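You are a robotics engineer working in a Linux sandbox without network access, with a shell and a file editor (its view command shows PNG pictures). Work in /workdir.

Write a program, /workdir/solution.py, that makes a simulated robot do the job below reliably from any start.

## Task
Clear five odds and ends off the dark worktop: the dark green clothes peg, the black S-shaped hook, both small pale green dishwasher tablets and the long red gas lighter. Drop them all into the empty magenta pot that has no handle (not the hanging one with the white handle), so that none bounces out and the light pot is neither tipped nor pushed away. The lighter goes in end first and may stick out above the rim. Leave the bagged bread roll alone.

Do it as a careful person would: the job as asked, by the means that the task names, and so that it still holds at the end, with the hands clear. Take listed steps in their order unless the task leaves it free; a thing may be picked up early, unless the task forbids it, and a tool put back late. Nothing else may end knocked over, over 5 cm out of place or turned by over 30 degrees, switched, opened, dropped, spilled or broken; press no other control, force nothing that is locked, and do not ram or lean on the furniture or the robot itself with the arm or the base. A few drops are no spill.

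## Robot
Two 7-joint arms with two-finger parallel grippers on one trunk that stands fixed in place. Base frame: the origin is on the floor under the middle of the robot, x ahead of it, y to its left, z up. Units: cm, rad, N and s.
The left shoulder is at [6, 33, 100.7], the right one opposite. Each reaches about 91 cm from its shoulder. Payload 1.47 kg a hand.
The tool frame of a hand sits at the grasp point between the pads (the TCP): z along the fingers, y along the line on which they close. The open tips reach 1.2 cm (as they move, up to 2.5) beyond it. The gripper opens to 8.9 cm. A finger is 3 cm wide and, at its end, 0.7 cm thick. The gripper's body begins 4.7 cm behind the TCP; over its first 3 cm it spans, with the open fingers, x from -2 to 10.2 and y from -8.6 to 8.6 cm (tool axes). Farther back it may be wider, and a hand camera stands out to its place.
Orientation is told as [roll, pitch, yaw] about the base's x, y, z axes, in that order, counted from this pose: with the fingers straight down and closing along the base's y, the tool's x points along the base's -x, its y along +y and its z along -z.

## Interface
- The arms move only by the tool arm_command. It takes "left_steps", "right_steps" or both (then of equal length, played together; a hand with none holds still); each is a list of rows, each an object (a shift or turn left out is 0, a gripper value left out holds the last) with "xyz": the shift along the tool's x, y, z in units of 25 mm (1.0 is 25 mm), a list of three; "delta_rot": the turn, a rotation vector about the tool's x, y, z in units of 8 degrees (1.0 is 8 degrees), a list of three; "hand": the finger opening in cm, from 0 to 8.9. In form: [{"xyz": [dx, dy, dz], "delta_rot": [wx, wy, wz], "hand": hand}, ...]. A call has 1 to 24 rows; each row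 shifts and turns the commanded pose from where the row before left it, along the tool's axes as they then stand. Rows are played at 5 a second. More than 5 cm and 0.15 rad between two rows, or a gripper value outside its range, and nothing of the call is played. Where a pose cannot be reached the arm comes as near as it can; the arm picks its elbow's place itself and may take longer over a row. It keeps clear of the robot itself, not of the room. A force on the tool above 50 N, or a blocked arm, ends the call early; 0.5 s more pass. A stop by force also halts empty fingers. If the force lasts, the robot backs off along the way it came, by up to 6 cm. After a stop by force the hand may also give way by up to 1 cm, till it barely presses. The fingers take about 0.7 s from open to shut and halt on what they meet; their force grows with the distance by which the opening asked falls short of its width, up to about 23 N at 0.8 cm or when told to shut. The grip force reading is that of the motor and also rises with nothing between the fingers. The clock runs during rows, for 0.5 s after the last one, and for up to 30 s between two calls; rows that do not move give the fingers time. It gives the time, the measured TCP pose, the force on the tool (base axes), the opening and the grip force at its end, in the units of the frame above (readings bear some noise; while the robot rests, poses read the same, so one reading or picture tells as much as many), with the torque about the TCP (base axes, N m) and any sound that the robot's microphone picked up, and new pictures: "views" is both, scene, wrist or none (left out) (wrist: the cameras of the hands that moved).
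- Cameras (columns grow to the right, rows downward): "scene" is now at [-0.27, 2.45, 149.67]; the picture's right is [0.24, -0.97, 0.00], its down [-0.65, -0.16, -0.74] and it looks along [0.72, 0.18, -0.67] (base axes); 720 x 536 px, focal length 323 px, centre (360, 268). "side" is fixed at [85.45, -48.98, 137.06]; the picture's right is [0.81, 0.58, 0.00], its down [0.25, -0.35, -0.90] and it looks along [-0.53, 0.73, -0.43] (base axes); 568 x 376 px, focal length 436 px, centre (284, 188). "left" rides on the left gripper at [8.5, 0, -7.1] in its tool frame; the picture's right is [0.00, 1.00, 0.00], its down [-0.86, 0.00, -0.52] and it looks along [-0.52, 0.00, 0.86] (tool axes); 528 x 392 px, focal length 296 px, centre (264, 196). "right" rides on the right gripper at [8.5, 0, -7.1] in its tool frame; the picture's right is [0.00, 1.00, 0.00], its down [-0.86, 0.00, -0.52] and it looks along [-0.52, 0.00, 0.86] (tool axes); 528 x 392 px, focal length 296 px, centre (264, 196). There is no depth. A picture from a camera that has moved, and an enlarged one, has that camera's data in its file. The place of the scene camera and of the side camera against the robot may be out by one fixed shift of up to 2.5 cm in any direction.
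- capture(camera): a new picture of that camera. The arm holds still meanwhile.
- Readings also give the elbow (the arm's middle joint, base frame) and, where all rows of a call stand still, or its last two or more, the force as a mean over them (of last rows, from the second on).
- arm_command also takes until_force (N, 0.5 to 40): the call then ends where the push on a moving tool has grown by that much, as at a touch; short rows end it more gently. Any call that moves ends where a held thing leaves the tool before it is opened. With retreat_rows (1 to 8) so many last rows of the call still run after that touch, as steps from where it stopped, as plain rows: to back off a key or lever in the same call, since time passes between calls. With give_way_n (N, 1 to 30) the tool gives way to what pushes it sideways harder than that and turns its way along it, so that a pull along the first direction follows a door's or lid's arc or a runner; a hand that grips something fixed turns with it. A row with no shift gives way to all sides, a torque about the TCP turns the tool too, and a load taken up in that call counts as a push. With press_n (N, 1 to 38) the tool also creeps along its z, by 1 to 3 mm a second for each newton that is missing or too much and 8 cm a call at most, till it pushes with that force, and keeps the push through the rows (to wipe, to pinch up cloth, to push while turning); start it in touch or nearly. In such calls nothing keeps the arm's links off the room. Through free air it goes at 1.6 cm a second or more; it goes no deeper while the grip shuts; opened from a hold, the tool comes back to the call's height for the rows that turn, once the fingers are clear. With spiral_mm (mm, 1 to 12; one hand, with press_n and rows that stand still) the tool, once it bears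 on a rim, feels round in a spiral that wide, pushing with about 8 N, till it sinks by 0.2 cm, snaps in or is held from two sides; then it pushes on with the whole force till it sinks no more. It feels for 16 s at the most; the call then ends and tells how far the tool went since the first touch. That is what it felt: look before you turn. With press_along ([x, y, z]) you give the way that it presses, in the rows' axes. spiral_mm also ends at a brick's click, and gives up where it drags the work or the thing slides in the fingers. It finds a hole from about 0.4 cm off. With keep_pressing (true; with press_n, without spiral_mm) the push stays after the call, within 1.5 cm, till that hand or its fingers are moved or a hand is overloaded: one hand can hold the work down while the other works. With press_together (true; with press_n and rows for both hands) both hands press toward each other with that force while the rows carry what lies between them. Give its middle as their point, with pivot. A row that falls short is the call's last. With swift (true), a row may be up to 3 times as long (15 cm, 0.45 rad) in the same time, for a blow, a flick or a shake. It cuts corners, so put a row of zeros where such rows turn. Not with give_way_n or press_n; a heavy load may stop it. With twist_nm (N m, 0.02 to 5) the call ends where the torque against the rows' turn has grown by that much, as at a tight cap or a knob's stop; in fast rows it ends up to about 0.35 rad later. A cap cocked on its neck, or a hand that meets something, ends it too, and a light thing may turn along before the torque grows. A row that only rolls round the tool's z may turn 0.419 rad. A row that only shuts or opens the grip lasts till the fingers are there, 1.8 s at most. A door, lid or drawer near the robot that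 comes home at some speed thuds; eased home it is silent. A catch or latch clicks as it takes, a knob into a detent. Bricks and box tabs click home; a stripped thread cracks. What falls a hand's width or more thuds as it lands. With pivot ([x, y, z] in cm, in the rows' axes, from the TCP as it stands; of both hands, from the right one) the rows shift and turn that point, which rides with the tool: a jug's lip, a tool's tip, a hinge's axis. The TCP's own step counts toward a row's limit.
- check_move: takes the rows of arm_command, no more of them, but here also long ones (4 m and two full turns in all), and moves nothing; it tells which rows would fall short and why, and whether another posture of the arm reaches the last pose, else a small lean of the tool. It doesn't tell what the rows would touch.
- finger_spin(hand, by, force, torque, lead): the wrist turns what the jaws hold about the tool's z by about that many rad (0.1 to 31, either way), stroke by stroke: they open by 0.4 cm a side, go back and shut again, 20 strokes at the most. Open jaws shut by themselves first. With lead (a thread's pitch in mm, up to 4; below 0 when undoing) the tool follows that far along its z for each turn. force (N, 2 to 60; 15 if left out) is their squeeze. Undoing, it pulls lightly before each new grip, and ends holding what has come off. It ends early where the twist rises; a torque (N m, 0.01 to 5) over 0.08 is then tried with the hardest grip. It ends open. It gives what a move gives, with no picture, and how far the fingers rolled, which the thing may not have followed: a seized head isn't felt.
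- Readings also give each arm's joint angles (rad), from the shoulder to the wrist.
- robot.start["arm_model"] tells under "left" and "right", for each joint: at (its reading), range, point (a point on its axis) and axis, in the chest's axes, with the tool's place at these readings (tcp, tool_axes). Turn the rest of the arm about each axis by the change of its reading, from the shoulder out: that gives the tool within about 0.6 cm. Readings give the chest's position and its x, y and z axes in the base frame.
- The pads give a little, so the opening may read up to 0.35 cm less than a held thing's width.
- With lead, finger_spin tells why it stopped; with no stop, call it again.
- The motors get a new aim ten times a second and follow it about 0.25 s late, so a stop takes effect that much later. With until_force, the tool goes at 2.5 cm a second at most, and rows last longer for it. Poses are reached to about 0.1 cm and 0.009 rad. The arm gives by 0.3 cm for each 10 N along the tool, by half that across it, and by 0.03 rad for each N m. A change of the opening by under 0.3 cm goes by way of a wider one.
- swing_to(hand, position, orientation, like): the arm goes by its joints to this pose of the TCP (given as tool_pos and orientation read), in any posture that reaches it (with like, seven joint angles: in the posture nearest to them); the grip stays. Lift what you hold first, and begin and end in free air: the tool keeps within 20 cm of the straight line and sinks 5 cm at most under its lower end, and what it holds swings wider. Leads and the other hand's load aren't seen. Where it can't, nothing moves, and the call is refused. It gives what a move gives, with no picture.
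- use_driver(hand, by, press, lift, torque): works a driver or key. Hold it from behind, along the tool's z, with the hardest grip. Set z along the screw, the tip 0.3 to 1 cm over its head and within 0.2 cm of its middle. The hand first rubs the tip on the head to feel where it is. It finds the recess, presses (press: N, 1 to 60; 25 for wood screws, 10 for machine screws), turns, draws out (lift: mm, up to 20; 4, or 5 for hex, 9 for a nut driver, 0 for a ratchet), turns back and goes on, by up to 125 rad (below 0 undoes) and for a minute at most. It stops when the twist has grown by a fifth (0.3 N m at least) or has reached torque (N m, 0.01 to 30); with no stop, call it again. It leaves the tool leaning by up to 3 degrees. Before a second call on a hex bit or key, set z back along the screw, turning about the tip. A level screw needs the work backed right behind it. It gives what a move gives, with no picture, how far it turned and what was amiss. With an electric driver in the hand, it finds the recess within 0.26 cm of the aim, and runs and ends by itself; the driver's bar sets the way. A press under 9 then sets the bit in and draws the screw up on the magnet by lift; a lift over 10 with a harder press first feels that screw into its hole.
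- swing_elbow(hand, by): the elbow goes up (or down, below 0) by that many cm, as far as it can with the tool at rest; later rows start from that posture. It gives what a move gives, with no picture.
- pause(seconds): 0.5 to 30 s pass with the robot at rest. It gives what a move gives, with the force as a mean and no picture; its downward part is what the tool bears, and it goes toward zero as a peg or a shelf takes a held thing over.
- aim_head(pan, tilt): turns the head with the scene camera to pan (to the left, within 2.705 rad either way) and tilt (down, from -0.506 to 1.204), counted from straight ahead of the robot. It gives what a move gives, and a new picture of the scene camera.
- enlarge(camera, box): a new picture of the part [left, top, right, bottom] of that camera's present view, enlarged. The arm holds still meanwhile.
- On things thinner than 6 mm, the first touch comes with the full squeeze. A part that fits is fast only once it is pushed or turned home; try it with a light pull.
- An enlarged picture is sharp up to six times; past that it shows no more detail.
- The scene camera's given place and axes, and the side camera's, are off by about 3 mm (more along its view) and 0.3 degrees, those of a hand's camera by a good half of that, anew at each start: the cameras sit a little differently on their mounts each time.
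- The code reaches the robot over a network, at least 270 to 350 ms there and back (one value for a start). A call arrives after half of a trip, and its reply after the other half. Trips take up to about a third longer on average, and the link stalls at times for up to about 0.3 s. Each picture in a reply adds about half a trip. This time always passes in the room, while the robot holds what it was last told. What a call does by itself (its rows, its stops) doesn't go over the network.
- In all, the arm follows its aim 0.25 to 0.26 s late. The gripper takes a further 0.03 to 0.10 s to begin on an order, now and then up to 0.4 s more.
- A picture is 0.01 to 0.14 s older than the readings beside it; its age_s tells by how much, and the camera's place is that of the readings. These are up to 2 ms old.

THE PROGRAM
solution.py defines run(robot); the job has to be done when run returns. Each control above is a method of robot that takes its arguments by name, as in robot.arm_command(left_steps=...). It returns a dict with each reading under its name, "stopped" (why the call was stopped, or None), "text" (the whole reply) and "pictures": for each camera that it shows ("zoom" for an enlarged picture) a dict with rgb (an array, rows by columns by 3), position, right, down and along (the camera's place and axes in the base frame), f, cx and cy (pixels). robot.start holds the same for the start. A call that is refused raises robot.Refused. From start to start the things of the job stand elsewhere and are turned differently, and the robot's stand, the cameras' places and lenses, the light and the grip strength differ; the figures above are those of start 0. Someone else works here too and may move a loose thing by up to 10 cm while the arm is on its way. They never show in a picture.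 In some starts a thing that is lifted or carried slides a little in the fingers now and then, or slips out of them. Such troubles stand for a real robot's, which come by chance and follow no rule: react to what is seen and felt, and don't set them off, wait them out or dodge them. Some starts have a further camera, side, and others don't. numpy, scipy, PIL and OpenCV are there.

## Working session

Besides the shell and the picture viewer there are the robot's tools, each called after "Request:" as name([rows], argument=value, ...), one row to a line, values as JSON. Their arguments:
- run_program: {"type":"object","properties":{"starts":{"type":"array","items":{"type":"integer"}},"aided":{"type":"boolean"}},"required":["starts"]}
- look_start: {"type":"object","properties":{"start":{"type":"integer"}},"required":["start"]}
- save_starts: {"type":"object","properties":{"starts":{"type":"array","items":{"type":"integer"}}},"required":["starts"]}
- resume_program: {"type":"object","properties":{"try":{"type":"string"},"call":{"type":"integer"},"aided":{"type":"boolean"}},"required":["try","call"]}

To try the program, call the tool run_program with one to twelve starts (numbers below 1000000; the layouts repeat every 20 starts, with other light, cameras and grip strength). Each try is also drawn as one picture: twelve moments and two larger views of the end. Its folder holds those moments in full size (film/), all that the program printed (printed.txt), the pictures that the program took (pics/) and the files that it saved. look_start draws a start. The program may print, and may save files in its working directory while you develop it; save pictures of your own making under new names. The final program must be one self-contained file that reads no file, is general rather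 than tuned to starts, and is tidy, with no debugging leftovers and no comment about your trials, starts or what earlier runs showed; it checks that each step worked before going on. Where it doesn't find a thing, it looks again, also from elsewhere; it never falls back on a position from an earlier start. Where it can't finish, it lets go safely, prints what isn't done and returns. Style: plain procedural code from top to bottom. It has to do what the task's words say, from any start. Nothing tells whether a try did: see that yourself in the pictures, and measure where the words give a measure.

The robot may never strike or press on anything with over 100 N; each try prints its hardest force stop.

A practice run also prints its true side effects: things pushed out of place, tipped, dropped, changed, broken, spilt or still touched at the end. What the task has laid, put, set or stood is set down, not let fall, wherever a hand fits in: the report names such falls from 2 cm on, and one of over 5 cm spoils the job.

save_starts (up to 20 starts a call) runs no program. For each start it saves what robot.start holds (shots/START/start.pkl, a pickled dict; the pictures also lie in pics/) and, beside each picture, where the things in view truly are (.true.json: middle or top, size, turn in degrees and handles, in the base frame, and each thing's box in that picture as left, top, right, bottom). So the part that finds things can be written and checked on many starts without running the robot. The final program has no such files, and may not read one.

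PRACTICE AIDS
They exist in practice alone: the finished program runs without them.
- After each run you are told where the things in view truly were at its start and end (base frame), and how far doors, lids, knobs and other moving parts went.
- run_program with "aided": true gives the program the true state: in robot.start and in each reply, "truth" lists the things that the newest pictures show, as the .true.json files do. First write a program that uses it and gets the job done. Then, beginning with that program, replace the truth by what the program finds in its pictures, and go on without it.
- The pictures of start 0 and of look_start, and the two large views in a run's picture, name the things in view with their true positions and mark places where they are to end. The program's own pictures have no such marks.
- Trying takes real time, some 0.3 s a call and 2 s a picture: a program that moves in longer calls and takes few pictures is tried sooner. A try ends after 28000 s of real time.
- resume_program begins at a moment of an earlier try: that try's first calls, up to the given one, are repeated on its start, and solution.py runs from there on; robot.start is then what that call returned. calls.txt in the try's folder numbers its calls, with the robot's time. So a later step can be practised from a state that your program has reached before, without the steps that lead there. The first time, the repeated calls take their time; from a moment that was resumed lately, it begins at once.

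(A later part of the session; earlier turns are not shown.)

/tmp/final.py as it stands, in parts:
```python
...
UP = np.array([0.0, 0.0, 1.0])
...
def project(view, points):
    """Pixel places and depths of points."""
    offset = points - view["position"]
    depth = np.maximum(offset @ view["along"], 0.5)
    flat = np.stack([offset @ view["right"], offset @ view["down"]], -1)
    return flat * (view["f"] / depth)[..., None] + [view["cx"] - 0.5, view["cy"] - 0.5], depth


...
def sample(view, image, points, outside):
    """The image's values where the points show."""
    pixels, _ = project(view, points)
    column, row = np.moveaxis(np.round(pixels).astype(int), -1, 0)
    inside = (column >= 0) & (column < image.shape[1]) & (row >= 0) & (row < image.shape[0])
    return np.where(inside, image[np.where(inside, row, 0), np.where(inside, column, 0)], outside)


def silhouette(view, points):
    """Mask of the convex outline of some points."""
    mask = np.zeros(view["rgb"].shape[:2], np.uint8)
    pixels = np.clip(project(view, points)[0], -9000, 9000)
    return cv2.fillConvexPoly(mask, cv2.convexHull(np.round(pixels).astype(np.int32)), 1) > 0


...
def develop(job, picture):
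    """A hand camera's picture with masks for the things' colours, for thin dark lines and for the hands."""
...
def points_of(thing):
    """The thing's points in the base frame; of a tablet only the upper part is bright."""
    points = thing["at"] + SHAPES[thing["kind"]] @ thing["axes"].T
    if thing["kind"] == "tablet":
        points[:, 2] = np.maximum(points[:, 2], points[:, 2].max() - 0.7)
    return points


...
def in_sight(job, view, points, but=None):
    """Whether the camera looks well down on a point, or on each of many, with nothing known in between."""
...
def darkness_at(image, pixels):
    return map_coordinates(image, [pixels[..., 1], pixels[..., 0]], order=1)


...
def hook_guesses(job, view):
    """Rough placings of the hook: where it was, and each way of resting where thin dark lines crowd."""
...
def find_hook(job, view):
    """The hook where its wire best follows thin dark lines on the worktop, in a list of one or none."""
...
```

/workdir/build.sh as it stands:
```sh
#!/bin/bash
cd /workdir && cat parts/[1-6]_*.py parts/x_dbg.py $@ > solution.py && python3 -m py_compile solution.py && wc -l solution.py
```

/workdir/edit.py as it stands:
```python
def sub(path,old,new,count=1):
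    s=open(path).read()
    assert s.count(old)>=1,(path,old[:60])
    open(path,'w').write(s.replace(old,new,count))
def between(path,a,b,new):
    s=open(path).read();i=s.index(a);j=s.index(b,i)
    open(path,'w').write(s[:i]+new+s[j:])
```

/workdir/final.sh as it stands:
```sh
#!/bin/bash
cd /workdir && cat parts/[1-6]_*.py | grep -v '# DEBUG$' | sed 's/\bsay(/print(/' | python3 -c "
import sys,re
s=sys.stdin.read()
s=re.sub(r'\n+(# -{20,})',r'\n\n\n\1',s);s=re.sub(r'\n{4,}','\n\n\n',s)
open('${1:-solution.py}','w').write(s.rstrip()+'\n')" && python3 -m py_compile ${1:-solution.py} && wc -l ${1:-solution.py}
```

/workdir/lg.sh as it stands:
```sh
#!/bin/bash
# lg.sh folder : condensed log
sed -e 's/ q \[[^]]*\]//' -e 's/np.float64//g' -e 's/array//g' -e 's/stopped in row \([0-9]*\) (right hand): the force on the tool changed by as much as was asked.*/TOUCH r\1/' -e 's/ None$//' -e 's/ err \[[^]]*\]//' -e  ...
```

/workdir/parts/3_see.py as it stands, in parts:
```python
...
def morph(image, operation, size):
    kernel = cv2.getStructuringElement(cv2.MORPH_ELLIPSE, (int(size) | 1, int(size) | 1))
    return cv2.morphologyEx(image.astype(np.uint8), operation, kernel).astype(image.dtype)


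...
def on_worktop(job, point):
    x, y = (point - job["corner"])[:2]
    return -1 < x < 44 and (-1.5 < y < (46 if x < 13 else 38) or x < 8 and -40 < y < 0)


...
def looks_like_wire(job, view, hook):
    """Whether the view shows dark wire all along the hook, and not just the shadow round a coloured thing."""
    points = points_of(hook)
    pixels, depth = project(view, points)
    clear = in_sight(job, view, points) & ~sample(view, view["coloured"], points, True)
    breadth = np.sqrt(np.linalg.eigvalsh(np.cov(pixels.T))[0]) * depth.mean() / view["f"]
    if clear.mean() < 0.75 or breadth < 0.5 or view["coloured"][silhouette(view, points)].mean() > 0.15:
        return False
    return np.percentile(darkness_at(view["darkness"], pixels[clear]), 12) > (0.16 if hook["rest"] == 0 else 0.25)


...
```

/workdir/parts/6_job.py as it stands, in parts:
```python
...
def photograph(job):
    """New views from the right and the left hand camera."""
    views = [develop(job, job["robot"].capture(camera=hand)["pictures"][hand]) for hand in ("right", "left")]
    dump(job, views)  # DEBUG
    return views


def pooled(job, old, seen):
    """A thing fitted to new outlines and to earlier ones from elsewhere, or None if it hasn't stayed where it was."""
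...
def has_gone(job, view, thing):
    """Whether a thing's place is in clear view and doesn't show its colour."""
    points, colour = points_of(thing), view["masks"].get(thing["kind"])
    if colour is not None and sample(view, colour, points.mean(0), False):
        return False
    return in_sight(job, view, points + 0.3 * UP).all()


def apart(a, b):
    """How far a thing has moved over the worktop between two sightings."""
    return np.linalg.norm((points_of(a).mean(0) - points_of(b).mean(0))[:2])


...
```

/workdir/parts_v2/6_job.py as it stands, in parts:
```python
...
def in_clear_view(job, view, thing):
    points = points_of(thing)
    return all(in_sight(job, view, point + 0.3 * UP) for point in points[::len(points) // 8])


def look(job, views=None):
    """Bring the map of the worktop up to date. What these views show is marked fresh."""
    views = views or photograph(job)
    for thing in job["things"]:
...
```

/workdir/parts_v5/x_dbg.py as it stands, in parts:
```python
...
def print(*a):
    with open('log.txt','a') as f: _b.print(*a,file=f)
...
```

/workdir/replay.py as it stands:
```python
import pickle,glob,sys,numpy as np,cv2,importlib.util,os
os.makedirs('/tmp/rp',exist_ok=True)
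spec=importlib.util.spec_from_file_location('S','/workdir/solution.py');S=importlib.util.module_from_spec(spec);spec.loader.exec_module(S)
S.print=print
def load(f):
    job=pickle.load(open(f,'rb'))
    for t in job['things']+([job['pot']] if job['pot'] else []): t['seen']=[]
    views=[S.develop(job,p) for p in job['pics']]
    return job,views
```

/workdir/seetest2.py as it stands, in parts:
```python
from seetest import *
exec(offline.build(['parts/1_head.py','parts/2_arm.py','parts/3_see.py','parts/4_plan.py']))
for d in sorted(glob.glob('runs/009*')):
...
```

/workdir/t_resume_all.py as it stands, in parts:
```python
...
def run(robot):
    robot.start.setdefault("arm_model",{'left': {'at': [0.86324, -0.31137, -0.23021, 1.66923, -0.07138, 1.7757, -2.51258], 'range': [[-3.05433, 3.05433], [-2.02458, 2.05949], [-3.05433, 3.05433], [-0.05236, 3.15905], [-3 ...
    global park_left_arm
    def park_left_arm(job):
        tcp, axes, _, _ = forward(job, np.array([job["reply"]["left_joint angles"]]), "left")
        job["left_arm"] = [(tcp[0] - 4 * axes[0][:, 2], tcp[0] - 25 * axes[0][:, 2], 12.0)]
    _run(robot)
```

Request:
run_program(starts=[98,99,100,101,102,103])

```text
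start 98: the program ran to its end; ended at 372 s after 162 calls; force stops 0; side effects: none; picture: runs/023_start98/film.png
truly, at the start (base frame, cm): green peg middle [52.6, 6.0, 87.2], turned -15.0 degrees; magenta pot middle [69.1, -4.2, 92.3], turned 13.0 degrees; dishwasher tablet middle [56.7, 13.9, 87.2], turned -80.0 degrees; black S-hook middle [53.9, 0.2, 87.4], turned 1.0 degrees; dishwasher tablet middle [52.9, -12.1, 87.2], turned -159.0 degrees; red gas lighter middle [64.4, 12.8, 96.5], turned 97.0 degrees
truly, at the end (base frame, cm): green peg middle [69.6, -4.9, 87.6], turned -115.0 degrees; magenta pot middle [69.1, -4.2, 92.3], turned 13.0 degrees; dishwasher tablet middle [67.7, -3.4, 88.1], turned -112.0 degrees; black S-hook middle [69.8, -4.7, 88.6], turned 43.0 degrees; dishwasher tablet middle [67.9, -2.4, 89.5], turned 124.0 degrees; red gas lighter middle [71.0, -5.4, 95.6], turned 64.0 degrees; peg's jaw middle [70.2, -5.4, 87.8], turned to -0.0 degrees (shut 0.0, open 30.0); wooden paddle board middle [63.2, 32.5, 103.2], turned -90.0 degrees; bread roll in a bag middle [55.8, 38.2, 88.8]; thin wooden board middle [65.4, 37.3, 101.8], turned -90.0 degrees; dishwasher start button middle [48.5, -5.8, 73.0], slid to -0.0 (shut 0.0, open 0.3); terracotta mug middle [69.7, 21.0, 108.5], turned -2.0 degrees; dishwasher program dial middle [47.9, 34.0, 73.5], turned to 0.0 degrees (shut 0.0, open 180.0); washing-up liquid middle [81.6, 7.4, 98.8], turned -24.0 degrees; tap spout middle [90.3, -24.3, 96.2], turned to 0.0 degrees (shut 0.0, open 22.0); black and white mug middle [72.0, 32.2, 98.1], turned -102.0 degrees
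truly, parts that move: peg's jaw turns from 0 (shut) to 30 (open) degrees: -0 at the start, -0 to -0 on the way, -0 at the end; dishwasher program dial turns from 0 (shut) to 180 (open) degrees: 0 at the start, 0 to 0 on the way, 0 at the end; dishwasher power button slides from 0 (shut) to 3 (open) mm: -0 at the start, -0 to -0 on the way, -0 at the end; tap spout turns from 0 (shut) to 22 (open) degrees: 0 at the start, 0 to 0 on the way, 0 at the end; dishwasher start button slides from 0 (shut) to 3 (open) mm: -0 at the start, -0 to -0 on the way, -0 at the end; lighter's button slides from 0 (shut) to 3 (open) mm: -0 at the start, -0 to -0 on the way, -0 at the end; tap knob turns from 0 (shut) to 85 (open) degrees: 0 at the start, 0 to 0 on the way, 0 at the end; water stop cock turns from 0 (shut) to 90 (open) degrees: 90 at the start, 90 to 90 on the way, 90 at the end
Done: all five things are in the pot.

start 99: the program ran to its end; ended at 445 s after 215 calls; force stops 0; side effects: none; picture: runs/023_start99/film.png
truly, at the start (base frame, cm): green peg middle [70.3, -6.5, 87.2], turned -169.0 degrees; magenta pot middle [70.3, 4.2, 92.3], turned -136.0 degrees; dishwasher tablet middle [58.1, 16.5, 87.2], turned 23.0 degrees; black S-hook middle [58.9, 0.2, 87.4], turned 1.0 degrees; dishwasher tablet middle [79.9, -11.7, 87.2], turned 21.0 degrees; red gas lighter middle [68.1, -12.5, 96.5], turned 94.0 degrees; lighter's button middle [69.4, -12.8, 95.8], slid to -0.0 (shut 0.0, open 0.3)
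truly, at the end (base frame, cm): green peg middle [70.4, 2.8, 87.6], turned -174.0 degrees; magenta pot middle [70.3, 4.3, 92.3], turned -136.0 degrees; dishwasher tablet middle [68.0, 4.5, 88.7], turned 15.0 degrees; black S-hook middle [91.4, -21.7, 72.2], turned -155.0 degrees; dishwasher tablet middle [70.6, 5.6, 87.6], turned 9.0 degrees; red gas lighter middle [68.9, 3.0, 95.7], turned 20.0 degrees; lighter's button middle [69.4, 1.9, 94.8], slid to -0.0 (shut 0.0, open 0.3); peg's jaw middle [70.3, 2.8, 88.4], turned to -0.0 degrees (shut 0.0, open 30.0); bread roll in a bag middle [60.8, 38.2, 88.8]; dishwasher start button middle [53.5, -5.8, 73.0], slid to -0.0 (shut 0.0, open 0.3); wooden paddle board middle [68.2, 32.5, 103.2], turned -90.0 degrees; terracotta mug middle [74.7, 21.0, 108.5], turned -2.0 degrees; washing-up liquid middle [86.6, 7.4, 98.8], turned -24.0 degrees; thin wooden board middle [70.4, 37.3, 101.8], turned -90.0 degrees; tap spout middle [95.3, -24.3, 96.2], turned to 0.0 degrees (shut 0.0, open 22.0); dishwasher program dial middle [52.9, 34.0, 73.5], turned to 0.0 degrees (shut 0.0, open 180.0)
truly, parts that move: lighter's button slides from 0 (shut) to 3 (open) mm: -0 at the start, -0 to -0 on the way, -0 at the end; dishwasher program dial turns from 0 (shut) to 180 (open) degrees: 0 at the start, 0 to 0 on the way, 0 at the end; peg's jaw turns from 0 (shut) to 30 (open) degrees: -0 at the start, -0 to 0.5 on the way, -0 at the end; dishwasher start button slides from 0 (shut) to 3 (open) mm: -0 at the start, -0 to -0 on the way, -0 at the end; tap spout turns from 0 (shut) to 22 (open) degrees: 0 at the start, 0 to 0 on the way, 0 at the end; tap knob turns from 0 (shut) to 85 (open) degrees: 0 at the start, 0 to 0 on the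 way, 0 at the end; water stop cock turns from 0 (shut) to 90 (open) degrees: 90 at the start, 90 to 90 on the way, 90 at the end
Not done: still on the worktop: [] not found: ['hook']

start 100: the program ran to its end; ended at 339 s after 159 calls; force stops 0; side effects: none; picture: runs/023_start100/film.png
truly, at the start (base frame, cm): green peg middle [57.4, 1.2, 87.2], turned -12.0 degrees; magenta pot middle [63.0, 9.0, 92.3], turned -90.0 degrees; dishwasher tablet middle [54.7, 14.7, 87.2], turned 3.0 degrees; black S-hook middle [48.9, 5.2, 87.4], turned 1.0 degrees; dishwasher tablet middle [56.2, -6.6, 87.2], turned 12.0 degrees; red gas lighter middle [49.1, -3.0, 96.5], turned 146.0 degrees; lighter's button middle [50.1, -2.2, 95.8], slid to -0.0 (shut 0.0, open 0.3); terracotta mug middle [64.7, 26.0, 108.5], turned -2.0 degrees; wooden paddle board middle [58.2, 37.5, 103.2], turned -90.0 degrees; thin wooden board middle [60.4, 42.3, 101.8], turned -90.0 degrees; peg's jaw middle [57.6, 1.2, 88.0], turned to -0.0 degrees (shut 0.0, open 30.0); small steel bowl middle [72.5, 36.3, 114.7], turned -90.0 degrees; steel plate middle [67.9, 46.8, 117.9], turned -128.0 degrees
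truly, at the end (base frame, cm): green peg middle [63.5, 8.4, 87.5], turned 20.0 degrees; magenta pot middle [62.9, 9.0, 92.3], turned -90.0 degrees; dishwasher tablet middle [62.6, 7.3, 88.9], turned -34.0 degrees; black S-hook middle [64.3, 9.9, 88.8], turned 106.0 degrees; dishwasher tablet middle [61.7, 10.6, 88.7], turned -145.0 degrees; red gas lighter middle [64.7, 8.8, 95.7], turned 168.0 degrees; wooden paddle board middle [58.2, 37.5, 103.2], turned -90.0 degrees; bread roll in a bag middle [50.8, 43.2, 88.8]; thin wooden board middle [60.4, 42.3, 101.8], turned -90.0 degrees; terracotta mug middle [64.7, 26.0, 108.5], turned -2.0 degrees; peg's jaw middle [64.0, 7.7, 87.5], turned to -0.0 degrees (shut 0.0, open 30.0); dishwasher start button middle [43.5, -0.8, 73.0], slid to -0.0 (shut 0.0, open 0.3); dishwasher program dial middle [42.9, 39.0, 73.5], turned to 0.0 degrees (shut 0.0, open 180.0); black and white mug middle [67.0, 37.2, 98.1], turned -102.0 degrees; washing-up liquid middle [76.6, 12.4, 98.8], turned -24.0 degrees; steel plate middle [67.9, 46.8, 117.9], turned -128.0 degrees
truly, parts that move: lighter's button slides from 0 (shut) to 3 (open) mm: -0 at the start, -0 to -0 on the way, -0 at the end; peg's jaw turns from 0 (shut) to 30 (open) degrees: -0 at the start, -0 to -0 on the way, -0 at the end; dishwasher program dial turns from 0 (shut) to 180 (open) degrees: 0 at the start, 0 to 0 on the way, 0 at the end; dishwasher start button slides from 0 (shut) to 3 (open) mm: -0 at the start, -0 to -0 on the way, -0 at the end; tap spout turns from 0 (shut) to 22 (open) degrees: 0 at the start, 0 to 0 on the way, 0 at the end
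Done: all five things are in the pot.

start 101: the program ran to its end; ended at 449 s after 215 calls; force stops 0; side effects: none; picture: runs/023_start101/film.png
truly, at the start (base frame, cm): green peg middle [59.1, -9.8, 87.2], turned -91.0 degrees; magenta pot middle [70.7, 2.5, 92.3], turned -122.0 degrees; dishwasher tablet middle [62.8, 14.1, 87.2], turned 175.0 degrees; black S-hook middle [58.9, 0.2, 87.4], turned 1.0 degrees; dishwasher tablet middle [70.6, -11.0, 87.2], turned -159.0 degrees; red gas lighter middle [84.1, -2.9, 96.5], turned 50.0 degrees; wooden paddle board middle [68.2, 32.5, 103.2], turned -90.0 degrees; terracotta mug middle [74.7, 21.0, 108.5], turned -2.0 degrees; thin wooden board middle [70.4, 37.3, 101.8], turned -90.0 degrees
truly, at the end (base frame, cm): green peg middle [71.1, 2.2, 87.5], turned -108.0 degrees; magenta pot middle [70.7, 2.5, 92.3], turned -122.0 degrees; dishwasher tablet middle [68.8, 2.7, 88.2], turned 175.0 degrees; black S-hook middle [66.6, -3.6, 87.9], turned -16.0 degrees; dishwasher tablet middle [71.9, 3.8, 88.7], turned -164.0 degrees; red gas lighter middle [68.7, 1.5, 95.6], turned 107.0 degrees; lighter's button middle [70.2, 1.5, 95.7], slid to -0.0 (shut 0.0, open 0.3); peg's jaw middle [71.8, 1.8, 87.5], turned to -0.0 degrees (shut 0.0, open 30.0); bread roll in a bag middle [60.8, 38.2, 88.8]; dishwasher start button middle [53.5, -5.8, 73.0], slid to -0.0 (shut 0.0, open 0.3); wooden paddle board middle [68.2, 32.5, 103.2], turned -90.0 degrees; terracotta mug middle [74.7, 21.0, 108.5], turned -2.0 degrees; washing-up liquid middle [86.6, 7.4, 98.8], turned -24.0 degrees; thin wooden board middle [70.4, 37.3, 101.8], turned -90.0 degrees; tap spout middle [95.3, -24.3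, 96.2], turned to 0.0 degrees (shut 0.0, open 22.0); dishwasher program dial middle [52.9, 34.0, 73.5], turned to 0.0 degrees (shut 0.0, open 180.0)
truly, parts that move: dishwasher program dial turns from 0 (shut) to 180 (open) degrees: 0 at the start, 0 to 0 on the way, 0 at the end; peg's jaw turns from 0 (shut) to 30 (open) degrees: -0 at the start, -0 to -0 on the way, -0 at the end; lighter's button slides from 0 (shut) to 3 (open) mm: -0 at the start, -0 to -0 on the way, -0 at the end; dishwasher start button slides from 0 (shut) to 3 (open) mm: -0 at the start, -0 to -0 on the way, -0 at the end; tap spout turns from 0 (shut) to 22 (open) degrees: 0 at the start, 0 to 0 on the way, 0 at the end; tap knob turns from 0 (shut) to 85 (open) degrees: 0 at the start, 0 to 0 on the way, 0 at the end
Not done: still on the worktop: [] not found: ['hook']

start 102: the program ran to its end; ended at 374 s after 160 calls; force stops 0; side effects: none; picture: runs/023_start102/film.png
truly, at the start (base frame, cm): green peg middle [60.7, 10.8, 87.2], turned 91.0 degrees; magenta pot middle [64.7, -2.8, 92.3], turned -45.0 degrees; dishwasher tablet middle [51.9, 12.3, 87.2], turned 136.0 degrees; black S-hook middle [53.9, 5.2, 87.4], turned 1.0 degrees; dishwasher tablet middle [51.9, -7.7, 87.2], turned 23.0 degrees; red gas lighter middle [80.7, -1.7, 96.5], turned 74.0 degrees; terracotta mug middle [69.7, 26.0, 108.5], turned -2.0 degrees; wooden paddle board middle [63.2, 37.5, 103.2], turned -90.0 degrees; thin wooden board middle [65.4, 42.3, 101.8], turned -90.0 degrees
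truly, at the end (base frame, cm): green peg middle [64.7, -3.1, 88.1], turned 55.0 degrees; magenta pot middle [64.7, -2.8, 92.3], turned -45.0 degrees; dishwasher tablet middle [63.8, -0.5, 88.5], turned 152.0 degrees; black S-hook middle [65.9, -2.4, 87.8], turned 29.0 degrees; dishwasher tablet middle [62.0, -3.3, 88.7], turned 103.0 degrees; red gas lighter middle [65.2, -1.0, 95.7], turned 28.0 degrees; lighter's button middle [65.5, -2.5, 95.7], slid to -0.0 (shut 0.0, open 0.3); peg's jaw middle [64.7, -3.1, 87.3], turned to -0.0 degrees (shut 0.0, open 30.0); wooden paddle board middle [63.2, 37.5, 103.2], turned -90.0 degrees; bread roll in a bag middle [55.7, 43.2, 88.8]; thin wooden board middle [65.4, 42.3, 101.8], turned -90.0 degrees; dishwasher start button middle [48.5, -0.8, 73.0], slid to -0.0 (shut 0.0, open 0.3); terracotta mug middle [69.7, 26.0, 108.5], turned -2.0 degrees; dishwasher program dial middle [47.9, 39.0, 73.5], turned to 0.0 degrees (shut 0.0, open 180.0); washing-up liquid middle [81.6, 12.4, 98.8], turned -24.0 degrees; tap spout middle [90.3, -19.2, 96.2], turned to 0.0 degrees (shut 0.0, open 22.0)
truly, parts that move: peg's jaw turns from 0 (shut) to 30 (open) degrees: -0 at the start, -0 to -0 on the way, -0 at the end; dishwasher program dial turns from 0 (shut) to 180 (open) degrees: 0 at the start, 0 to 0 on the way, 0 at the end; dishwasher start button slides from 0 (shut) to 3 (open) mm: -0 at the start, -0 to -0 on the way, -0 at the end; tap spout turns from 0 (shut) to 22 (open) degrees: 0 at the start, 0 to 0 on the way, 0 at the end; tap knob turns from 0 (shut) to 85 (open) degrees: 0 at the start, 0 to 0 on the way, 0 at the end; lighter's button slides from 0 (shut) to 3 (open) mm: -0 at the start, -0 to -0 on the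 way, -0 at the end; water stop cock turns from 0 (shut) to 90 (open) degrees: 90 at the start, 90 to 90 on the way, 90 at the end
Done: all five things are in the pot.

start 103: the program ran to its end; ended at 312 s after 140 calls; force stops 0; side effects: none; picture: runs/023_start103/film.png
truly, at the start (base frame, cm): green peg middle [55.5, 11.1, 87.2], turned -85.0 degrees; magenta pot middle [63.0, 4.0, 92.3], turned -90.0 degrees; dishwasher tablet middle [47.5, 16.5, 87.2], turned -75.0 degrees; black S-hook middle [48.9, 0.2, 87.4], turned 1.0 degrees; dishwasher tablet middle [48.1, 9.6, 87.2], turned -142.0 degrees; red gas lighter middle [72.8, -2.0, 96.5], turned -116.0 degrees; terracotta mug middle [64.7, 21.0, 108.5], turned -2.0 degrees; wooden paddle board middle [58.2, 32.5, 103.2], turned -90.0 degrees; thin wooden board middle [60.4, 37.3, 101.8], turned -90.0 degrees; peg's jaw middle [55.5, 10.9, 88.0], turned to -0.0 degrees (shut 0.0, open 30.0); small steel bowl middle [72.5, 31.3, 114.7], turned -90.0 degrees; bread roll in a bag middle [50.7, 38.2, 88.8]; steel plate middle [67.9, 41.8, 117.9], turned -128.0 degrees; black and white mug middle [67.0, 32.2, 98.1], turned -102.0 degrees
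truly, at the end (base frame, cm): green peg middle [58.7, -2.5, 87.6], turned -118.0 degrees; magenta pot middle [59.6, -2.5, 92.3], turned -89.0 degrees; dishwasher tablet middle [60.1, -4.4, 88.3], turned -74.0 degrees; black S-hook middle [61.0, -2.0, 87.9], turned 25.0 degrees; dishwasher tablet middle [60.7, -0.9, 88.8], turned -115.0 degrees; red gas lighter middle [62.6, -4.9, 98.3], turned -129.0 degrees; lighter's button middle [61.8, -3.7, 98.0], slid to -0.0 (shut 0.0, open 0.3); wooden paddle board middle [58.2, 32.5, 103.2], turned -90.0 degrees; peg's jaw middle [57.9, -2.3, 87.8], turned to -0.0 degrees (shut 0.0, open 30.0); bread roll in a bag middle [50.7, 38.2, 88.8]; thin wooden board middle [60.4, 37.3, 101.8], turned -90.0 degrees; terracotta mug middle [64.7, 21.0, 108.5], turned -2.0 degrees; dishwasher program dial middle [42.9, 34.0, 73.5], turned to 0.0 degrees (shut 0.0, open 180.0); black and white mug middle [67.0, 32.2, 98.1], turned -102.0 degrees; dishwasher start button middle [43.5, -5.8, 73.0], slid to -0.0 (shut 0.0, open 0.3); steel plate middle [67.9, 41.8, 117.9], turned -128.0 degrees
truly, parts that move: peg's jaw turns from 0 (shut) to 30 (open) degrees: -0 at the start, -0 to -0 on the way, -0 at the end; dishwasher program dial turns from 0 (shut) to 180 (open) degrees: 0 at the start, 0 to 0 on the way, 0 at the end; dishwasher power button slides from 0 (shut) to 3 (open) mm: -0 at the start, -0 to -0 on the way, -0 at the end; lighter's button slides from 0 (shut) to 3 (open) mm: -0 at the start, -0 to -0 on the way, -0 at the end; dishwasher start button slides from 0 (shut) to 3 (open) mm: -0 at the start, -0 to -0 on the way, -0 at the end; tap spout turns from 0 (shut) to 22 (open) degrees: 0 at the start, 0 to 0 on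 the way, 0 at the end
Done: all five things are in the pot.
```

```bash
cd /workdir && grep -H -E "SLIP|FAKE" runs/023_*/log.txt | cut -c10-110; echo; ./lg.sh 023_start103 190 | tail -22; echo; ./lg.sh 023_start101 120 | grep -E "^ look|SLIP|==|change" | sed -E 's/(peg|lig|tab)\*? r[0-9] \[[^]]*\] y-?[0-9]+ e[0-9.]+//g; s/\| //g' | cut -c1-70 | tr '\n' ';' | cut -c1-2500
```

```text
start100/log.txt:SLIP peg 1 1 [ 62.65   8.25 106.11  -2.62   0.18  -0.32]
start100/log.txt:SLIP hook 0 15 [ 58.12   8.12 108.2   -0.84  -0.41  -0.51]
start101/log.txt:SLIP hook 0 7 [ 58.66  -3.19 102.77  -1.27  -0.03  -0.2 ]
start101/log.txt:FAKE TOUCH tablet
start102/log.txt:SLIP peg 0 10 [ 61.19   7.08 104.17  -1.6    0.04  -0.12]
start102/log.txt:SLIP tablet 1 2 [ 64.21  -2.65 104.7   -3.32  -0.02  -0.12]
start103/log.txt:FAKE TOUCH peg
start103/log.txt:SLIP tablet 1 12 [59.66 -2.5  99.75  0.17 -0.    0.  ]
start103/log.txt:SLIP lighter 0 12 [ 62.58  -5.83 115.55  -2.25   0.61  -0.47]
start98/log.txt:SLIP peg 0 13 [ 62.8   -0.63 104.2   -4.71   0.13  -0.1 ]
start98/log.txt:SLIP tablet 1 7 [ 68.53  -4.15 102.88  -0.17  -0.04  -0.25]
start99/log.txt:SLIP hook 0 12 [ 61.23  -0.39 108.75  -0.7   -0.08  -0.46]
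start99/log.txt:FAKE TOUCH tablet

 mv t 277.2 [ 69.55 -7.49 108.08 -2.09 0.68 -0.39] gap 5.48 F [0.2, -0.5, -0.4]
 mv t 278.8 [ 70.78 -5.35 105.6 -2.09 0.68 -0.39] gap 5.48 F [0.5, -0.6, 0.9]
 look19 pot [59.61 -2.57 86.36] True 0.42 lig* r0 [72.7 -2.1] y-116 e0.36
 mv t 282.8 [ 72.38 -2.59 102.42 -2.09 0.68 -0.39] gap 5.48 F [0.2, 1.0, 0.5]
 gap 0 2.03 25.9 [-0.4, 0.0, -0.2]
 mv t 285.8 [ 71.49 -4.12 104.19 -2.09 0.68 -0.39] gap 2.03 F [-0.2, -0.4, -0.4]
 mv t 290.3 [ 62.67 -5.83 115.53 -2.26 0.61 -0.47] gap 1.99 F [0.3, 0.4, -0.5]
SLIP lighter 0 12 [ 62.58 -5.83 115.55 -2.25 0.61 -0.47]
 gap 3.49 3.52 0.1 [-0.9, -0.2, 0.1]
 gap 0 0.0 20.9 [0.0, 0.2, -0.7]
LET GO
 gap 5.5 5.51 0.1 [-0.5, 0.3, 0.1]
 mv t 296.0 [ 60.96 -8.02 118.41 -2.26 0.61 -0.47] gap 5.51 F [0.5, 0.4, -0.4]
 mv t 298.2 [ 56.47 -4.35 111.4 -2.63 0.27 -0.47] gap 5.51 F [-0.6, -0.3, -0.2]
 gap 8.9 8.89 0.1 [0.2, 0.0, 0.0]
 in pot? 0.37 [[1.1479958624951152, -0.6072740094600642, 2.0503771228847114], [4.497503036896923, -4.138400517647077, 21.34602293409843]]
 look20 pot [59.61 -2.57 86.39] True 0.45 lig* rNone [60.8 -3.2] y46 e0.37
 change 7.56
 mv t 305.4 [ 69.33 -3.58 111.55 -2.71 0.23 -0.49] gap 8.89 F [-0.5, 0.4, 1.0]
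 in pot? 0.41 [[1.5202386603941136, -0.8674974472051553, 1.8789763005338358], [4.187067338845459, -4.0738549422703905, 21.33706707053561]]
 look21 pot [59.66 -2.58 86.42] True 0.43 lig* rNone [61.2 -3.4] y55 e0.41
 mv t 311.5 [ 45.05 -16.69 111.55 -2.75 0.21 -0.5 ] gap 8.89 F [0.2, -0.2, 0.3]

 look3 pot [70.72 2.37 86.35] True 0.53  hoo* r0 [58.9 0.3] y89 e0.00 ; look4 pot [70.65 2.35 86.34] True 0.4   hoo* r0 [58.9 0.; look5 pot [70.66 2.35 86.34] True 0.38   hoo* r0 [59. ; change False;== peg [59.05 -9.84 86.24] [59.05 -9.84 89.08 -1.59 0. -0. ] 3.2 1.97; look6 pot [70.66 2.35 86.34] True 0.38 hoo r0 [59. 0.4] y88 e0.00  li; look7 pot [70.67 2.34 86.35] True 0.38 hoo r0 [59. 0.4] y88 e0.00  li; look8 pot [70.67 2.35 86.34] True 0.35  hoo* r0 [59. 0.4] y88 e0.00 t; change 17.7975;== hook [59.04 0.42 86.55] [59.15 -2.7 89.31 -1.6 0.12 -0. ] 2.5243383; look9 pot [70.67 2.36 86.34] True 0.57   hoo* r0 [59. 0;SLIP hook 0 7 [ 58.66 -3.19 102.77 -1.27 -0.03 -0.2 ]; look10 pot [70.67 2.36 86.35] True 0.6   tab* r0 [62.; change 0.0; look11 pot [70.66 2.35 86.37] True 0.62   tab* r0 [ 70.5 ;== tablet [62.73 13.89 86.38] [62.44 13.91 89.57 -0.08 -0.04 -0.49] 5.; look12 pot [70.65 2.37 86.34] True 0.72   tab* r0 [62.7 1; look13 pot [70.67 2.43 86.42] True 0.52  ; look14 pot [70.67 2.44 86.43] True 0.53  ; look15 pot [70.68 2.43 86.42] True 0.53  ; change 12.465;== tablet [ 70.49 -11.2 86.44] [ 70.35 -11.25 89.32 -2.78 0.04 -0.11] ; look16 pot [70.72 2.44 86.4 ] True 0.79  hoo* r2 [66.6 -2.9] y30 e0.0; look17 pot [70.7 2.4 86.4] True 0.74  hoo* r2 [66.6 -2.9] y30 e0.00; look18 pot [70.72 2.4 86.4 ] True 0.74 hoo r2 [66.6 -2.9] y30 e0.00 ; change 11.565;== hook [66.58 -2.94 88.07] [67.41 -3.16 89.58 -5.35 0.29 -0.22] 5.300; look19 pot [70.75 2.37 86.27] True 0.81 ; look20 pot [70.73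 2.37 86.3 ] True 0.49 ; look21 pot [70.72 2.4 86.28] True 0.53 ; look22 pot [70.73 2.4 86.26] True 0.54 ; look23 pot [70.71 2.38 86.3 ] True 0.44 ; look24 pot [70.73 2.39 86.28] True 0.42 ; look25 pot [70.76 2.35 86.3 ] True 0.48 ; look26 pot [70.74 2.36 86.3 ] True 0.47 ; look27 pot [70.73 2.4 86.3 ] True 0.53 ; look28 pot [70.73 2.39 86.27] True 0.57 ; look29 pot [70.69 2.46 86.37] True 0.56 ;== lighter [84. -3.07 86.24] [ 83.6 -3.54 102.24 -2.27 0.67 -0.56] 5.5; look30 pot [70.74 2.45 86.32] True 0.6 ; look31 pot [70.79 2.49 86.35] True 0.69 ; look32 pot [70.86 2.4 86.37] True 0.8 ; look33 pot [70.82 2.43 86.36] True 0.64 ; look34 pot [70.75 2.4 86.43] True 0.53 lig* rNone [73.9 1.2] y-75 e0.; change 23.355; look35 pot [70.72 2.42 86.41] True 0.43 lig* rNone [73.9 1.3] y-65 e0; look36 pot [70.75 2.38 86.34] True 0.39 lig* rNone [71.6 3.7] y-75 e0; look37 pot [70.73 2.36 86.32] True 0.41 lig* rNone [73.8 1.5] y-73 e0; look38 pot [70.75 2.37 86.3 ] True 0.39 lig* rNone [74.4 1
```

```bash
cd /workdir && python3 - <<'EOF'
import cv2,numpy as np
ims=[cv2.imread('runs/023_start101/look%03d.jpg'%n)[:,:528] for n in (10,11,16,19,20,21)]
cv2.imwrite('/tmp/m.jpg',np.vstack([np.hstack(ims[:3]),np.hstack(ims[3:])]))
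EOF
```

```text
(no output)
```

View /tmp/m.jpg

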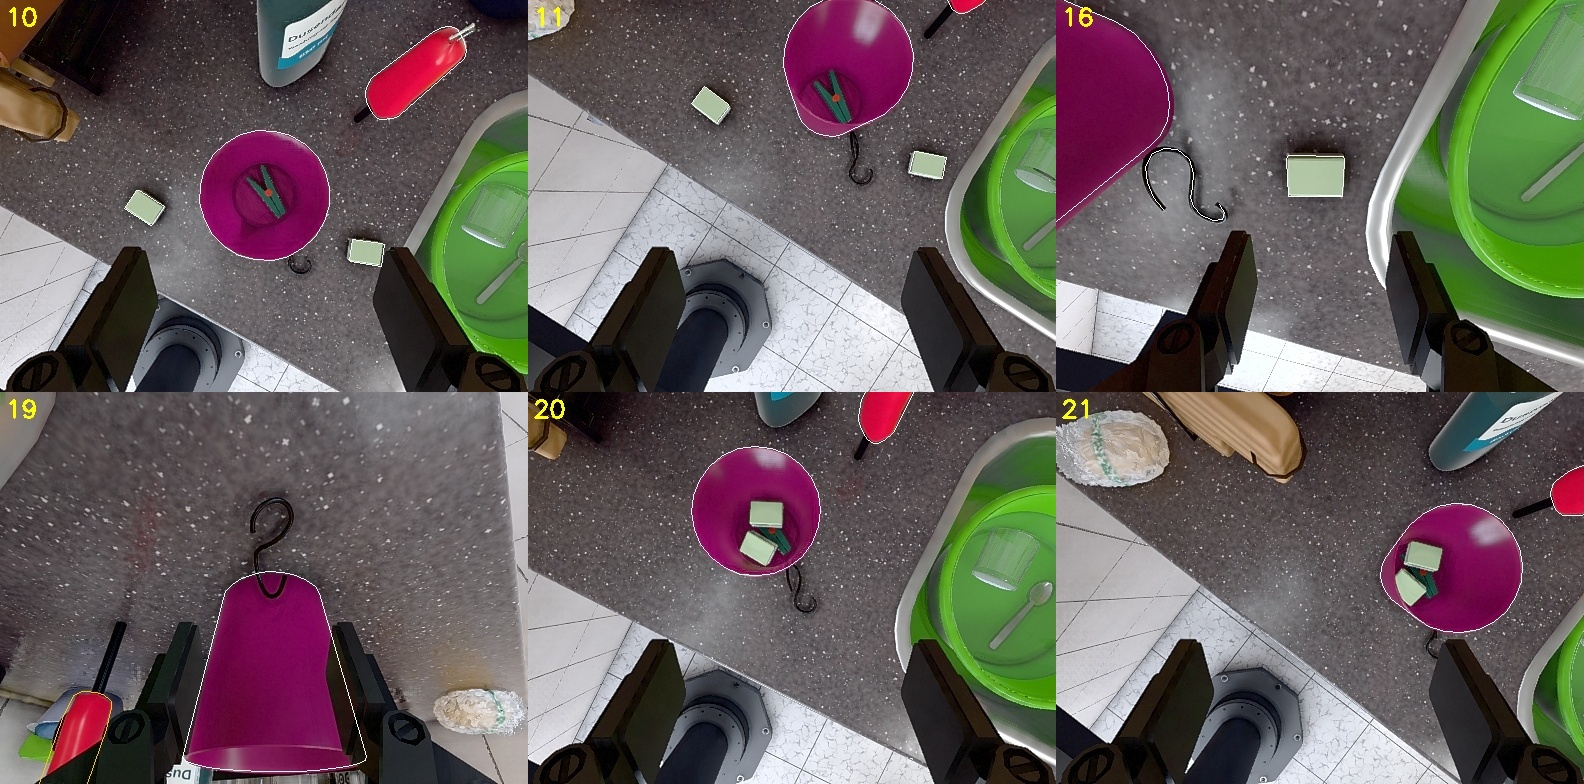

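```bash
cd /workdir && ./build.sh >/dev/null && cat > /tmp/hk.py <<'EOF'
import sys;sys.path.insert(0,'/workdir')
from replay import *
np.set_printoptions(precision=1,suppress=True)
orig=S.looks_like_wire
def llw(job,view,hook):
    points=S.points_of(hook);pixels,depth=S.project(view,points)
    clear=S.in_sight(job,view,points)&~S.sample(view,view["coloured"],points,True)
    breadth=np.sqrt(np.linalg.eigvalsh(np.cov(pixels.T))[0])*depth.mean()/view["f"]
    d=S.darkness_at(view["darkness"],pixels[clear]) if clear.any() else np.zeros(1)
    if d.mean()>0.25: print('   r',hook['rest'],points.mean(0),'clear %.2f br %.2f col %.2f p12 %.2f mean %.2f'%(clear.mean(),breadth,view["coloured"][S.silhouette(view,points)].mean(),np.percentile(d,12),d.mean()),orig(job,view,hook))
    return orig(job,view,hook)
S.looks_like_wire=llw
for n in (11,16,19,20,22,23,24,25,26,27):
    job,views=load('runs/023_start101/look%03d.pkl'%n);print(n,len(S.hook_guesses(job,views[0])))
    S.find_hook(job,views[0])
EOF
python3 /tmp/hk.py; ls *.py | tr '\n' ' '; ls /tmp/*.py | tr '\n' ' '
```

```text
11 5
   r 0 [66.6 -4.2 87.6] clear 1.00 br 1.02 col 0.00 p12 0.03 mean 0.27 False
   r 1 [66.8 -3.8 88.3] clear 1.00 br 0.80 col 0.00 p12 0.09 mean 0.27 False
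   r 2 [66.5 -3.8 87.9] clear 0.97 br 0.64 col 0.00 p12 0.23 mean 0.32 False
   r 3 [67.5 -3.7 87.7] clear 1.00 br 1.00 col 0.00 p12 0.08 mean 0.25 False
   r 4 [66.4 -3.9 88.3] clear 1.00 br 0.64 col 0.00 p12 0.09 mean 0.29 False
16 10
   r 0 [66.3 -3.4 87.5] clear 1.00 br 0.99 col 0.00 p12 0.06 mean 0.27 False
   r 1 [67.6 -4.7 87.9] clear 1.00 br 0.62 col 0.00 p12 0.23 mean 0.31 False
   r 2 [66.9 -3.8 88. ] clear 1.00 br 1.00 col 0.00 p12 0.31 mean 0.36 True
   r 3 [67.5 -6.1 87.7] clear 1.00 br 0.98 col 0.00 p12 0.11 mean 0.27 False
   r 4 [67.1 -5.4 88.9] clear 1.00 br 0.66 col 0.00 p12 0.13 mean 0.30 False
   r 1 [ 72.8 -11.8  88.1] clear 1.00 br 0.63 col 0.04 p12 0.11 mean 0.25 False
19 6
   r 2 [66.7 -3.5 87.9] clear 0.67 br 0.75 col 0.18 p12 0.27 mean 0.35 False
   r 2 [66.1 -3.8 87.9] clear 0.97 br 0.60 col 0.01 p12 0.18 mean 0.28 False
   r 4 [67.3 -4.4 88.4] clear 1.00 br 0.57 col 0.00 p12 0.10 mean 0.25 False
20 7
   r 0 [66.7 -4.4 88.2] clear 1.00 br 0.98 col 0.00 p12 0.07 mean 0.27 False
   r 2 [66.7 -4.1 88.3] clear 1.00 br 0.61 col 0.00 p12 0.19 mean 0.28 False
   r 4 [65.4 -4.3 89. ] clear 1.00 br 0.61 col 0.00 p12 0.07 mean 0.26 False
22 5
   r 0 [67.1 -4.7 88.2] clear 1.00 br 0.99 col 0.00 p12 0.08 mean 0.26 False
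23 5
   r 1 [66.5 -3.9 87.8] clear 0.94 br 0.78 col 0.00 p12 0.08 mean 0.25 False
   r 4 [67.5 -3.7 88.4] clear 0.97 br 0.62 col 0.00 p12 0.08 mean 0.27 False
24 0
25 5
   r 1 [66.5 -4.2 88. ] clear 0.94 br 0.83 col 0.02 p12 0.06 mean 0.25 False
   r 2 [66.6 -3.8 87.9] clear 0.97 br 0.64 col 0.00 p12 0.11 mean 0.26 False
26 6
   r 2 [65.5 -3.9 89.2] clear 0.97 br 0.64 col 0.00 p12 0.20 mean 0.27 False
27 0
calib.py edit.py handview.py hookfit.py hookfit2.py hookrest.py kin.py lib0.py mc.py mcpot.py mont.py offline.py rect.py replay.py seetest.py seetest2.py seq.py show.py solution.py stats.py t1.py t2.py t3.py t_resume.py t_resume_all.py t_slip.py t_slip2.py tab.py tri.py /tmp/a16.py /tmp/b16.py /tmp/c16.py /tmp/cov.py /tmp/d16.py /tmp/e.py /tmp/e1.py /tmp/e2.py /tmp/e3.py /tmp/e4.py /tmp/e5.py /tmp/f.py /tmp/final.py /tmp/g.py /tmp/g2.py /tmp/g3.py /tmp/g4.py /tmp/h.py /tmp/hk.py /tmp/k.py /tmp/l.py /tmp/potfit.py /tmp/sol_before.py /tmp/sol_old.py /tmp/solution_keep.py /tmp/t1.py /tmp/t10.py /tmp/t11.py /tmp/t12.py /tmp/t13.py /tmp/t14.py /tmp/t15.py /tmp/t16.py /tmp/t2.py /tmp/t3.py /tmp/t4.py /tmp/t5.py /tmp/t6.py /tmp/t7.py /tmp/t8.py /tmp/t9.py /tmp/t_probe.py 
```

```bash
cd /workdir && cat > /tmp/hk2.py <<'EOF'
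import sys;sys.path.insert(0,'/workdir')
from replay import *
from multiprocessing import Pool
def one(f):
    job=pickle.load(open(f,'rb'))
    if 'hook' not in job['dropped']: return None
    for t in job['things']+[job['pot']]: t['seen']=[]
    view=S.develop(job,job['pics'][0]);out=[0]
    def llw(job,view,hook):
        points=S.points_of(hook);pixels,depth=S.project(view,points)
        clear=S.in_sight(job,view,points)&~S.sample(view,view["coloured"],points,True)
        breadth=np.sqrt(np.linalg.eigvalsh(np.cov(pixels.T))[0])*depth.mean()/view["f"]
        if clear.mean()>=0.75 and breadth>=0.5 and view["coloured"][S.silhouette(view,points)].mean()<=0.15:
            out.append(np.percentile(S.darkness_at(view["darkness"],pixels[clear]),12))
        return False
    S.looks_like_wire=llw;S.find_hook(job,view)
    return max(out),f
fs=sorted(glob.glob('runs/02[23]_*/look0[12]*.pkl')+glob.glob('runs/01[89]_*/look0[12]*.pkl'))
R=sorted([r for r in Pool(2).map(one,fs,4) if r],reverse=True)
print(len(R));print([(round(float(a),2),b[5:-4]) for a,b in R[:10]]);print([sum(a>t for a,_ in R) for t in (.12,.14,.16,.18,.2,.22)])
EOF
time python3 /tmp/hk2.py
```

```text
318
[(0.24, '018_start76/look012'), (0.18, '023_start102/look018'), (0.17, '022_start95/look011'), (0.14, '018_start80/look012'), (0.13, '023_start103/look015'), (0.13, '018_start79/look011'), (0.13, '019_start82/look014'), (0.13, '022_start89/look011'), (0.13, '022_start88/look012'), (0.12, '018_start79/look020')]
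[np.int64(10), np.int64(4), np.int64(3), np.int64(1), np.int64(1), np.int64(1)]
real	3m15.732s
user	5m45.082s
sys	0m33.386s
```

```bash
cd /workdir && cat > /tmp/e6.py <<'EOF'
from edit import *
sub('parts/3_see.py','''    return view


def outlines''','''    view["masks"]["hook"] = morph(view["darkness"] > 0.27, cv2.MORPH_DILATE, 1.2 * scale)
    return view


def outlines''')
sub('parts/3_see.py','''    return np.percentile(darkness_at(view["darkness"], pixels[clear]), 12) > (0.16 if hook["rest"] == 0 else 0.25)
''','''    likely = hook["rest"] == 0 or "hook" in job["lifted"] and "hook" not in job["dropped"]
    return np.percentile(darkness_at(view["darkness"], pixels[clear]), 12) > (0.16 if likely else 0.25)
''')
between('parts/6_job.py','''    points, colour = points_of(thing), view["masks"]''','def apart','''    points = points_of(thing)
    marks = points if thing["kind"] == "hook" else points.mean(0)
    shows = sample(view, view["masks"][thing["kind"]], marks, False).mean() > 0.5
    return not shows and in_sight(job, view, points + 0.3 * UP).all()


''')
EOF
PYTHONPATH=. python3 /tmp/e6.py && ./build.sh && cat > /tmp/hk3.py <<'EOF'
import sys;sys.path.insert(0,'/workdir')
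from replay import *
np.set_printoptions(precision=2,suppress=True)
for n in (11,19,20):
    job,views=load('runs/023_start101/look%03d.pkl'%n);v=views[0]
    print(n,[(h['rest'],S.points_of(h).mean(0)) for h in S.find_hook(job,v)],[(S.sample(v,v['masks']['hook'],S.points_of(t),False).mean(),S.has_gone(job,v,t)) for t in job['things'] if t['kind']=='hook'])
rng=np.random.default_rng(0);A=[];B=[]
for f in sorted(glob.glob('runs/022_*/look00[5-9].pkl')):
    job=pickle.load(open(f,'rb'));v=S.develop(job,job['pics'][0])
    for t in job['things']:
        if t['kind']=='hook' and S.in_sight(job,v,S.points_of(t)).all():
            A.append(S.sample(v,v['masks']['hook'],S.points_of(t),False).mean())
            for a in rng.uniform(0,6.28,8):
                p=S.points_of(t)+rng.uniform(4,8)*np.array([np.cos(a),np.sin(a),0])
                if S.in_sight(job,v,p).all() and S.on_worktop(job,p.mean(0)-[3,0,0]): B.append(S.sample(v,v['masks']['hook'],p,False).mean())
print(len(A),np.percentile(A,[0,10,50]),len(B),np.percentile(B,[50,90,97,100]))
EOF
python3 /tmp/hk3.py
```

```text
1450 solution.py
11 [(2, array([66.53, -3.77, 87.91]))] []
19 [(2, array([66.14, -3.83, 87.87]))] [(np.float64(0.6666666666666666), False)]
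20 [(2, array([66.73, -4.06, 88.3 ]))] []
26 [0.94 1.   1.  ] 84 [0.06 0.26 0.36 0.48]
```

```bash
cd /workdir && python3 - <<'EOF'
s=open('t_resume_all.py').read()
s=s.replace('    global park_left_arm\n','    global park_left_arm\n').replace('    def park_left_arm(job):\n','    def park_left_arm(job):\n        job["lifted"]+=["peg","hook"];job["dropped"]+=["peg"]\n')
open('t_resume_hook.py','w').write(s)
EOF
./build.sh t_resume_hook.py; grep capture runs/023_start101/calls.txt | sed -n '21,22p'
```

```text
1461 solution.py
62 135.0 s capture
63 135.7 s capture
```

Request:
resume_program(try="runs/023_start101", call=63)

```text
start 101: the program ran to its end; ended at 370 s after 112 calls; force stops 0; side effects: none; picture: runs/024_start101/film.png
truly, at the start (base frame, cm): green peg middle [59.1, -9.8, 87.2], turned -91.0 degrees; magenta pot middle [70.7, 2.5, 92.3], turned -122.0 degrees; dishwasher tablet middle [62.8, 14.1, 87.2], turned 175.0 degrees; black S-hook middle [58.9, 0.2, 87.4], turned 1.0 degrees; dishwasher tablet middle [70.6, -11.0, 87.2], turned -159.0 degrees; red gas lighter middle [84.1, -2.9, 96.5], turned 50.0 degrees; wooden paddle board middle [68.2, 32.5, 103.2], turned -90.0 degrees; terracotta mug middle [74.7, 21.0, 108.5], turned -2.0 degrees; thin wooden board middle [70.4, 37.3, 101.8], turned -90.0 degrees
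truly, at the end (base frame, cm): green peg middle [70.9, 1.8, 87.5], turned -133.0 degrees; magenta pot middle [70.7, 2.5, 92.3], turned -122.0 degrees; dishwasher tablet middle [70.2, 0.8, 90.1], turned -169.0 degrees; black S-hook middle [70.8, 3.8, 88.8], turned 74.0 degrees; dishwasher tablet middle [71.7, 1.0, 88.8], turned -140.0 degrees; red gas lighter middle [69.5, 0.8, 95.5], turned -41.0 degrees; lighter's button middle [68.6, 0.7, 94.3], slid to -0.0 (shut 0.0, open 0.3); peg's jaw middle [71.4, 1.1, 87.5], turned to -0.0 degrees (shut 0.0, open 30.0); bread roll in a bag middle [60.8, 38.2, 88.8]; wooden paddle board middle [68.2, 32.5, 103.2], turned -90.0 degrees; dishwasher start button middle [53.5, -5.8, 73.0], slid to -0.0 (shut 0.0, open 0.3); terracotta mug middle [74.7, 21.0, 108.5], turned -2.0 degrees; washing-up liquid middle [86.6, 7.4, 98.8], turned -24.0 degrees; thin wooden board middle [70.4, 37.3, 101.8], turned -90.0 degrees; tap spout middle [95.3, -24.3, 96.2], turned to 0.0 degrees (shut 0.0, open 22.0); dishwasher program dial middle [52.9, 34.0, 73.5], turned to 0.0 degrees (shut 0.0, open 180.0)
truly, parts that move: dishwasher program dial turns from 0 (shut) to 180 (open) degrees: 0 at the start, 0 to 0 on the way, 0 at the end; peg's jaw turns from 0 (shut) to 30 (open) degrees: -0 at the start, -0 to -0 on the way, -0 at the end; lighter's button slides from 0 (shut) to 3 (open) mm: -0 at the start, -0 to -0 on the way, -0 at the end; dishwasher start button slides from 0 (shut) to 3 (open) mm: -0 at the start, -0 to -0 on the way, -0 at the end; tap spout turns from 0 (shut) to 22 (open) degrees: 0 at the start, 0 to 0 on the way, 0 at the end; tap knob turns from 0 (shut) to 85 (open) degrees: 0 at the start, 0 to 0 on the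 way, 0 at the end
Done: all five things are in the pot.
```

```bash
cd /workdir && rm -rf parts_v6 && cp -r parts parts_v6 && ./final.sh && awk 'length>120{print FNR": "length}' solution.py; python3 - <<'EOF'
import ast,collections,re
s=open('solution.py').read();t=ast.parse(s)
loads=collections.Counter(n.id for n in ast.walk(t) if isinstance(n,ast.Name) and isinstance(n.ctx,ast.Load))
top=[n.name for n in t.body if isinstance(n,ast.FunctionDef)]+[x.id for n in t.body if isinstance(n,ast.Assign) for tg in n.targets for x in ast.walk(tg) if isinstance(x,ast.Name)]
top+=[a.asname or a.name for n in t.body if isinstance(n,(ast.Import,ast.ImportFrom)) for a in n.names]
print('unused top',[n for n in top if not loads[n]])
import builtins
for f in t.body:
    if isinstance(f,ast.FunctionDef):
        st={n.id for n in ast.walk(f) if isinstance(n,ast.Name) and isinstance(n.ctx,ast.Store)}|{a.arg for n in ast.walk(f) if isinstance(n,ast.arguments) for a in n.args+([n.kwarg] if n.kwarg else [])}|{n.name for n in ast.walk(f) if isinstance(n,ast.FunctionDef) and n is not f}
        ld={n.id for n in ast.walk(f) if isinstance(n,ast.Name) and isinstance(n.ctx,ast.Load)}
        if st-ld-{'_'}: print(f.name,'unused',st-ld-{'_'})
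        if ld-st-set(top)-set(dir(builtins)): print(f.name,'undefined',ld-st-set(top)-set(dir(builtins)))
keys=collections.Counter(re.findall(r'"(\w+)"',s));print('once:',[k for k,c in keys.items() if c==1])
print(re.findall(r'.*(?:DEBUG|open\(|pickle|truth|trial|start \d).*',s))
EOF
grep -n '#' solution.py | grep -v -- '-----' | cut -c1-150 | wc -l
```

```text
1404 solution.py
unused top []
grid undefined {'ranges'}
once: ['_orientation', '_tool_pos', 'axis', 'tcp', 'tool_axes', 'range', '_finger_gap', 'soft_l1', 'delta_rot', 'hand', 'pictures', 'arm_model']
[]
28
```

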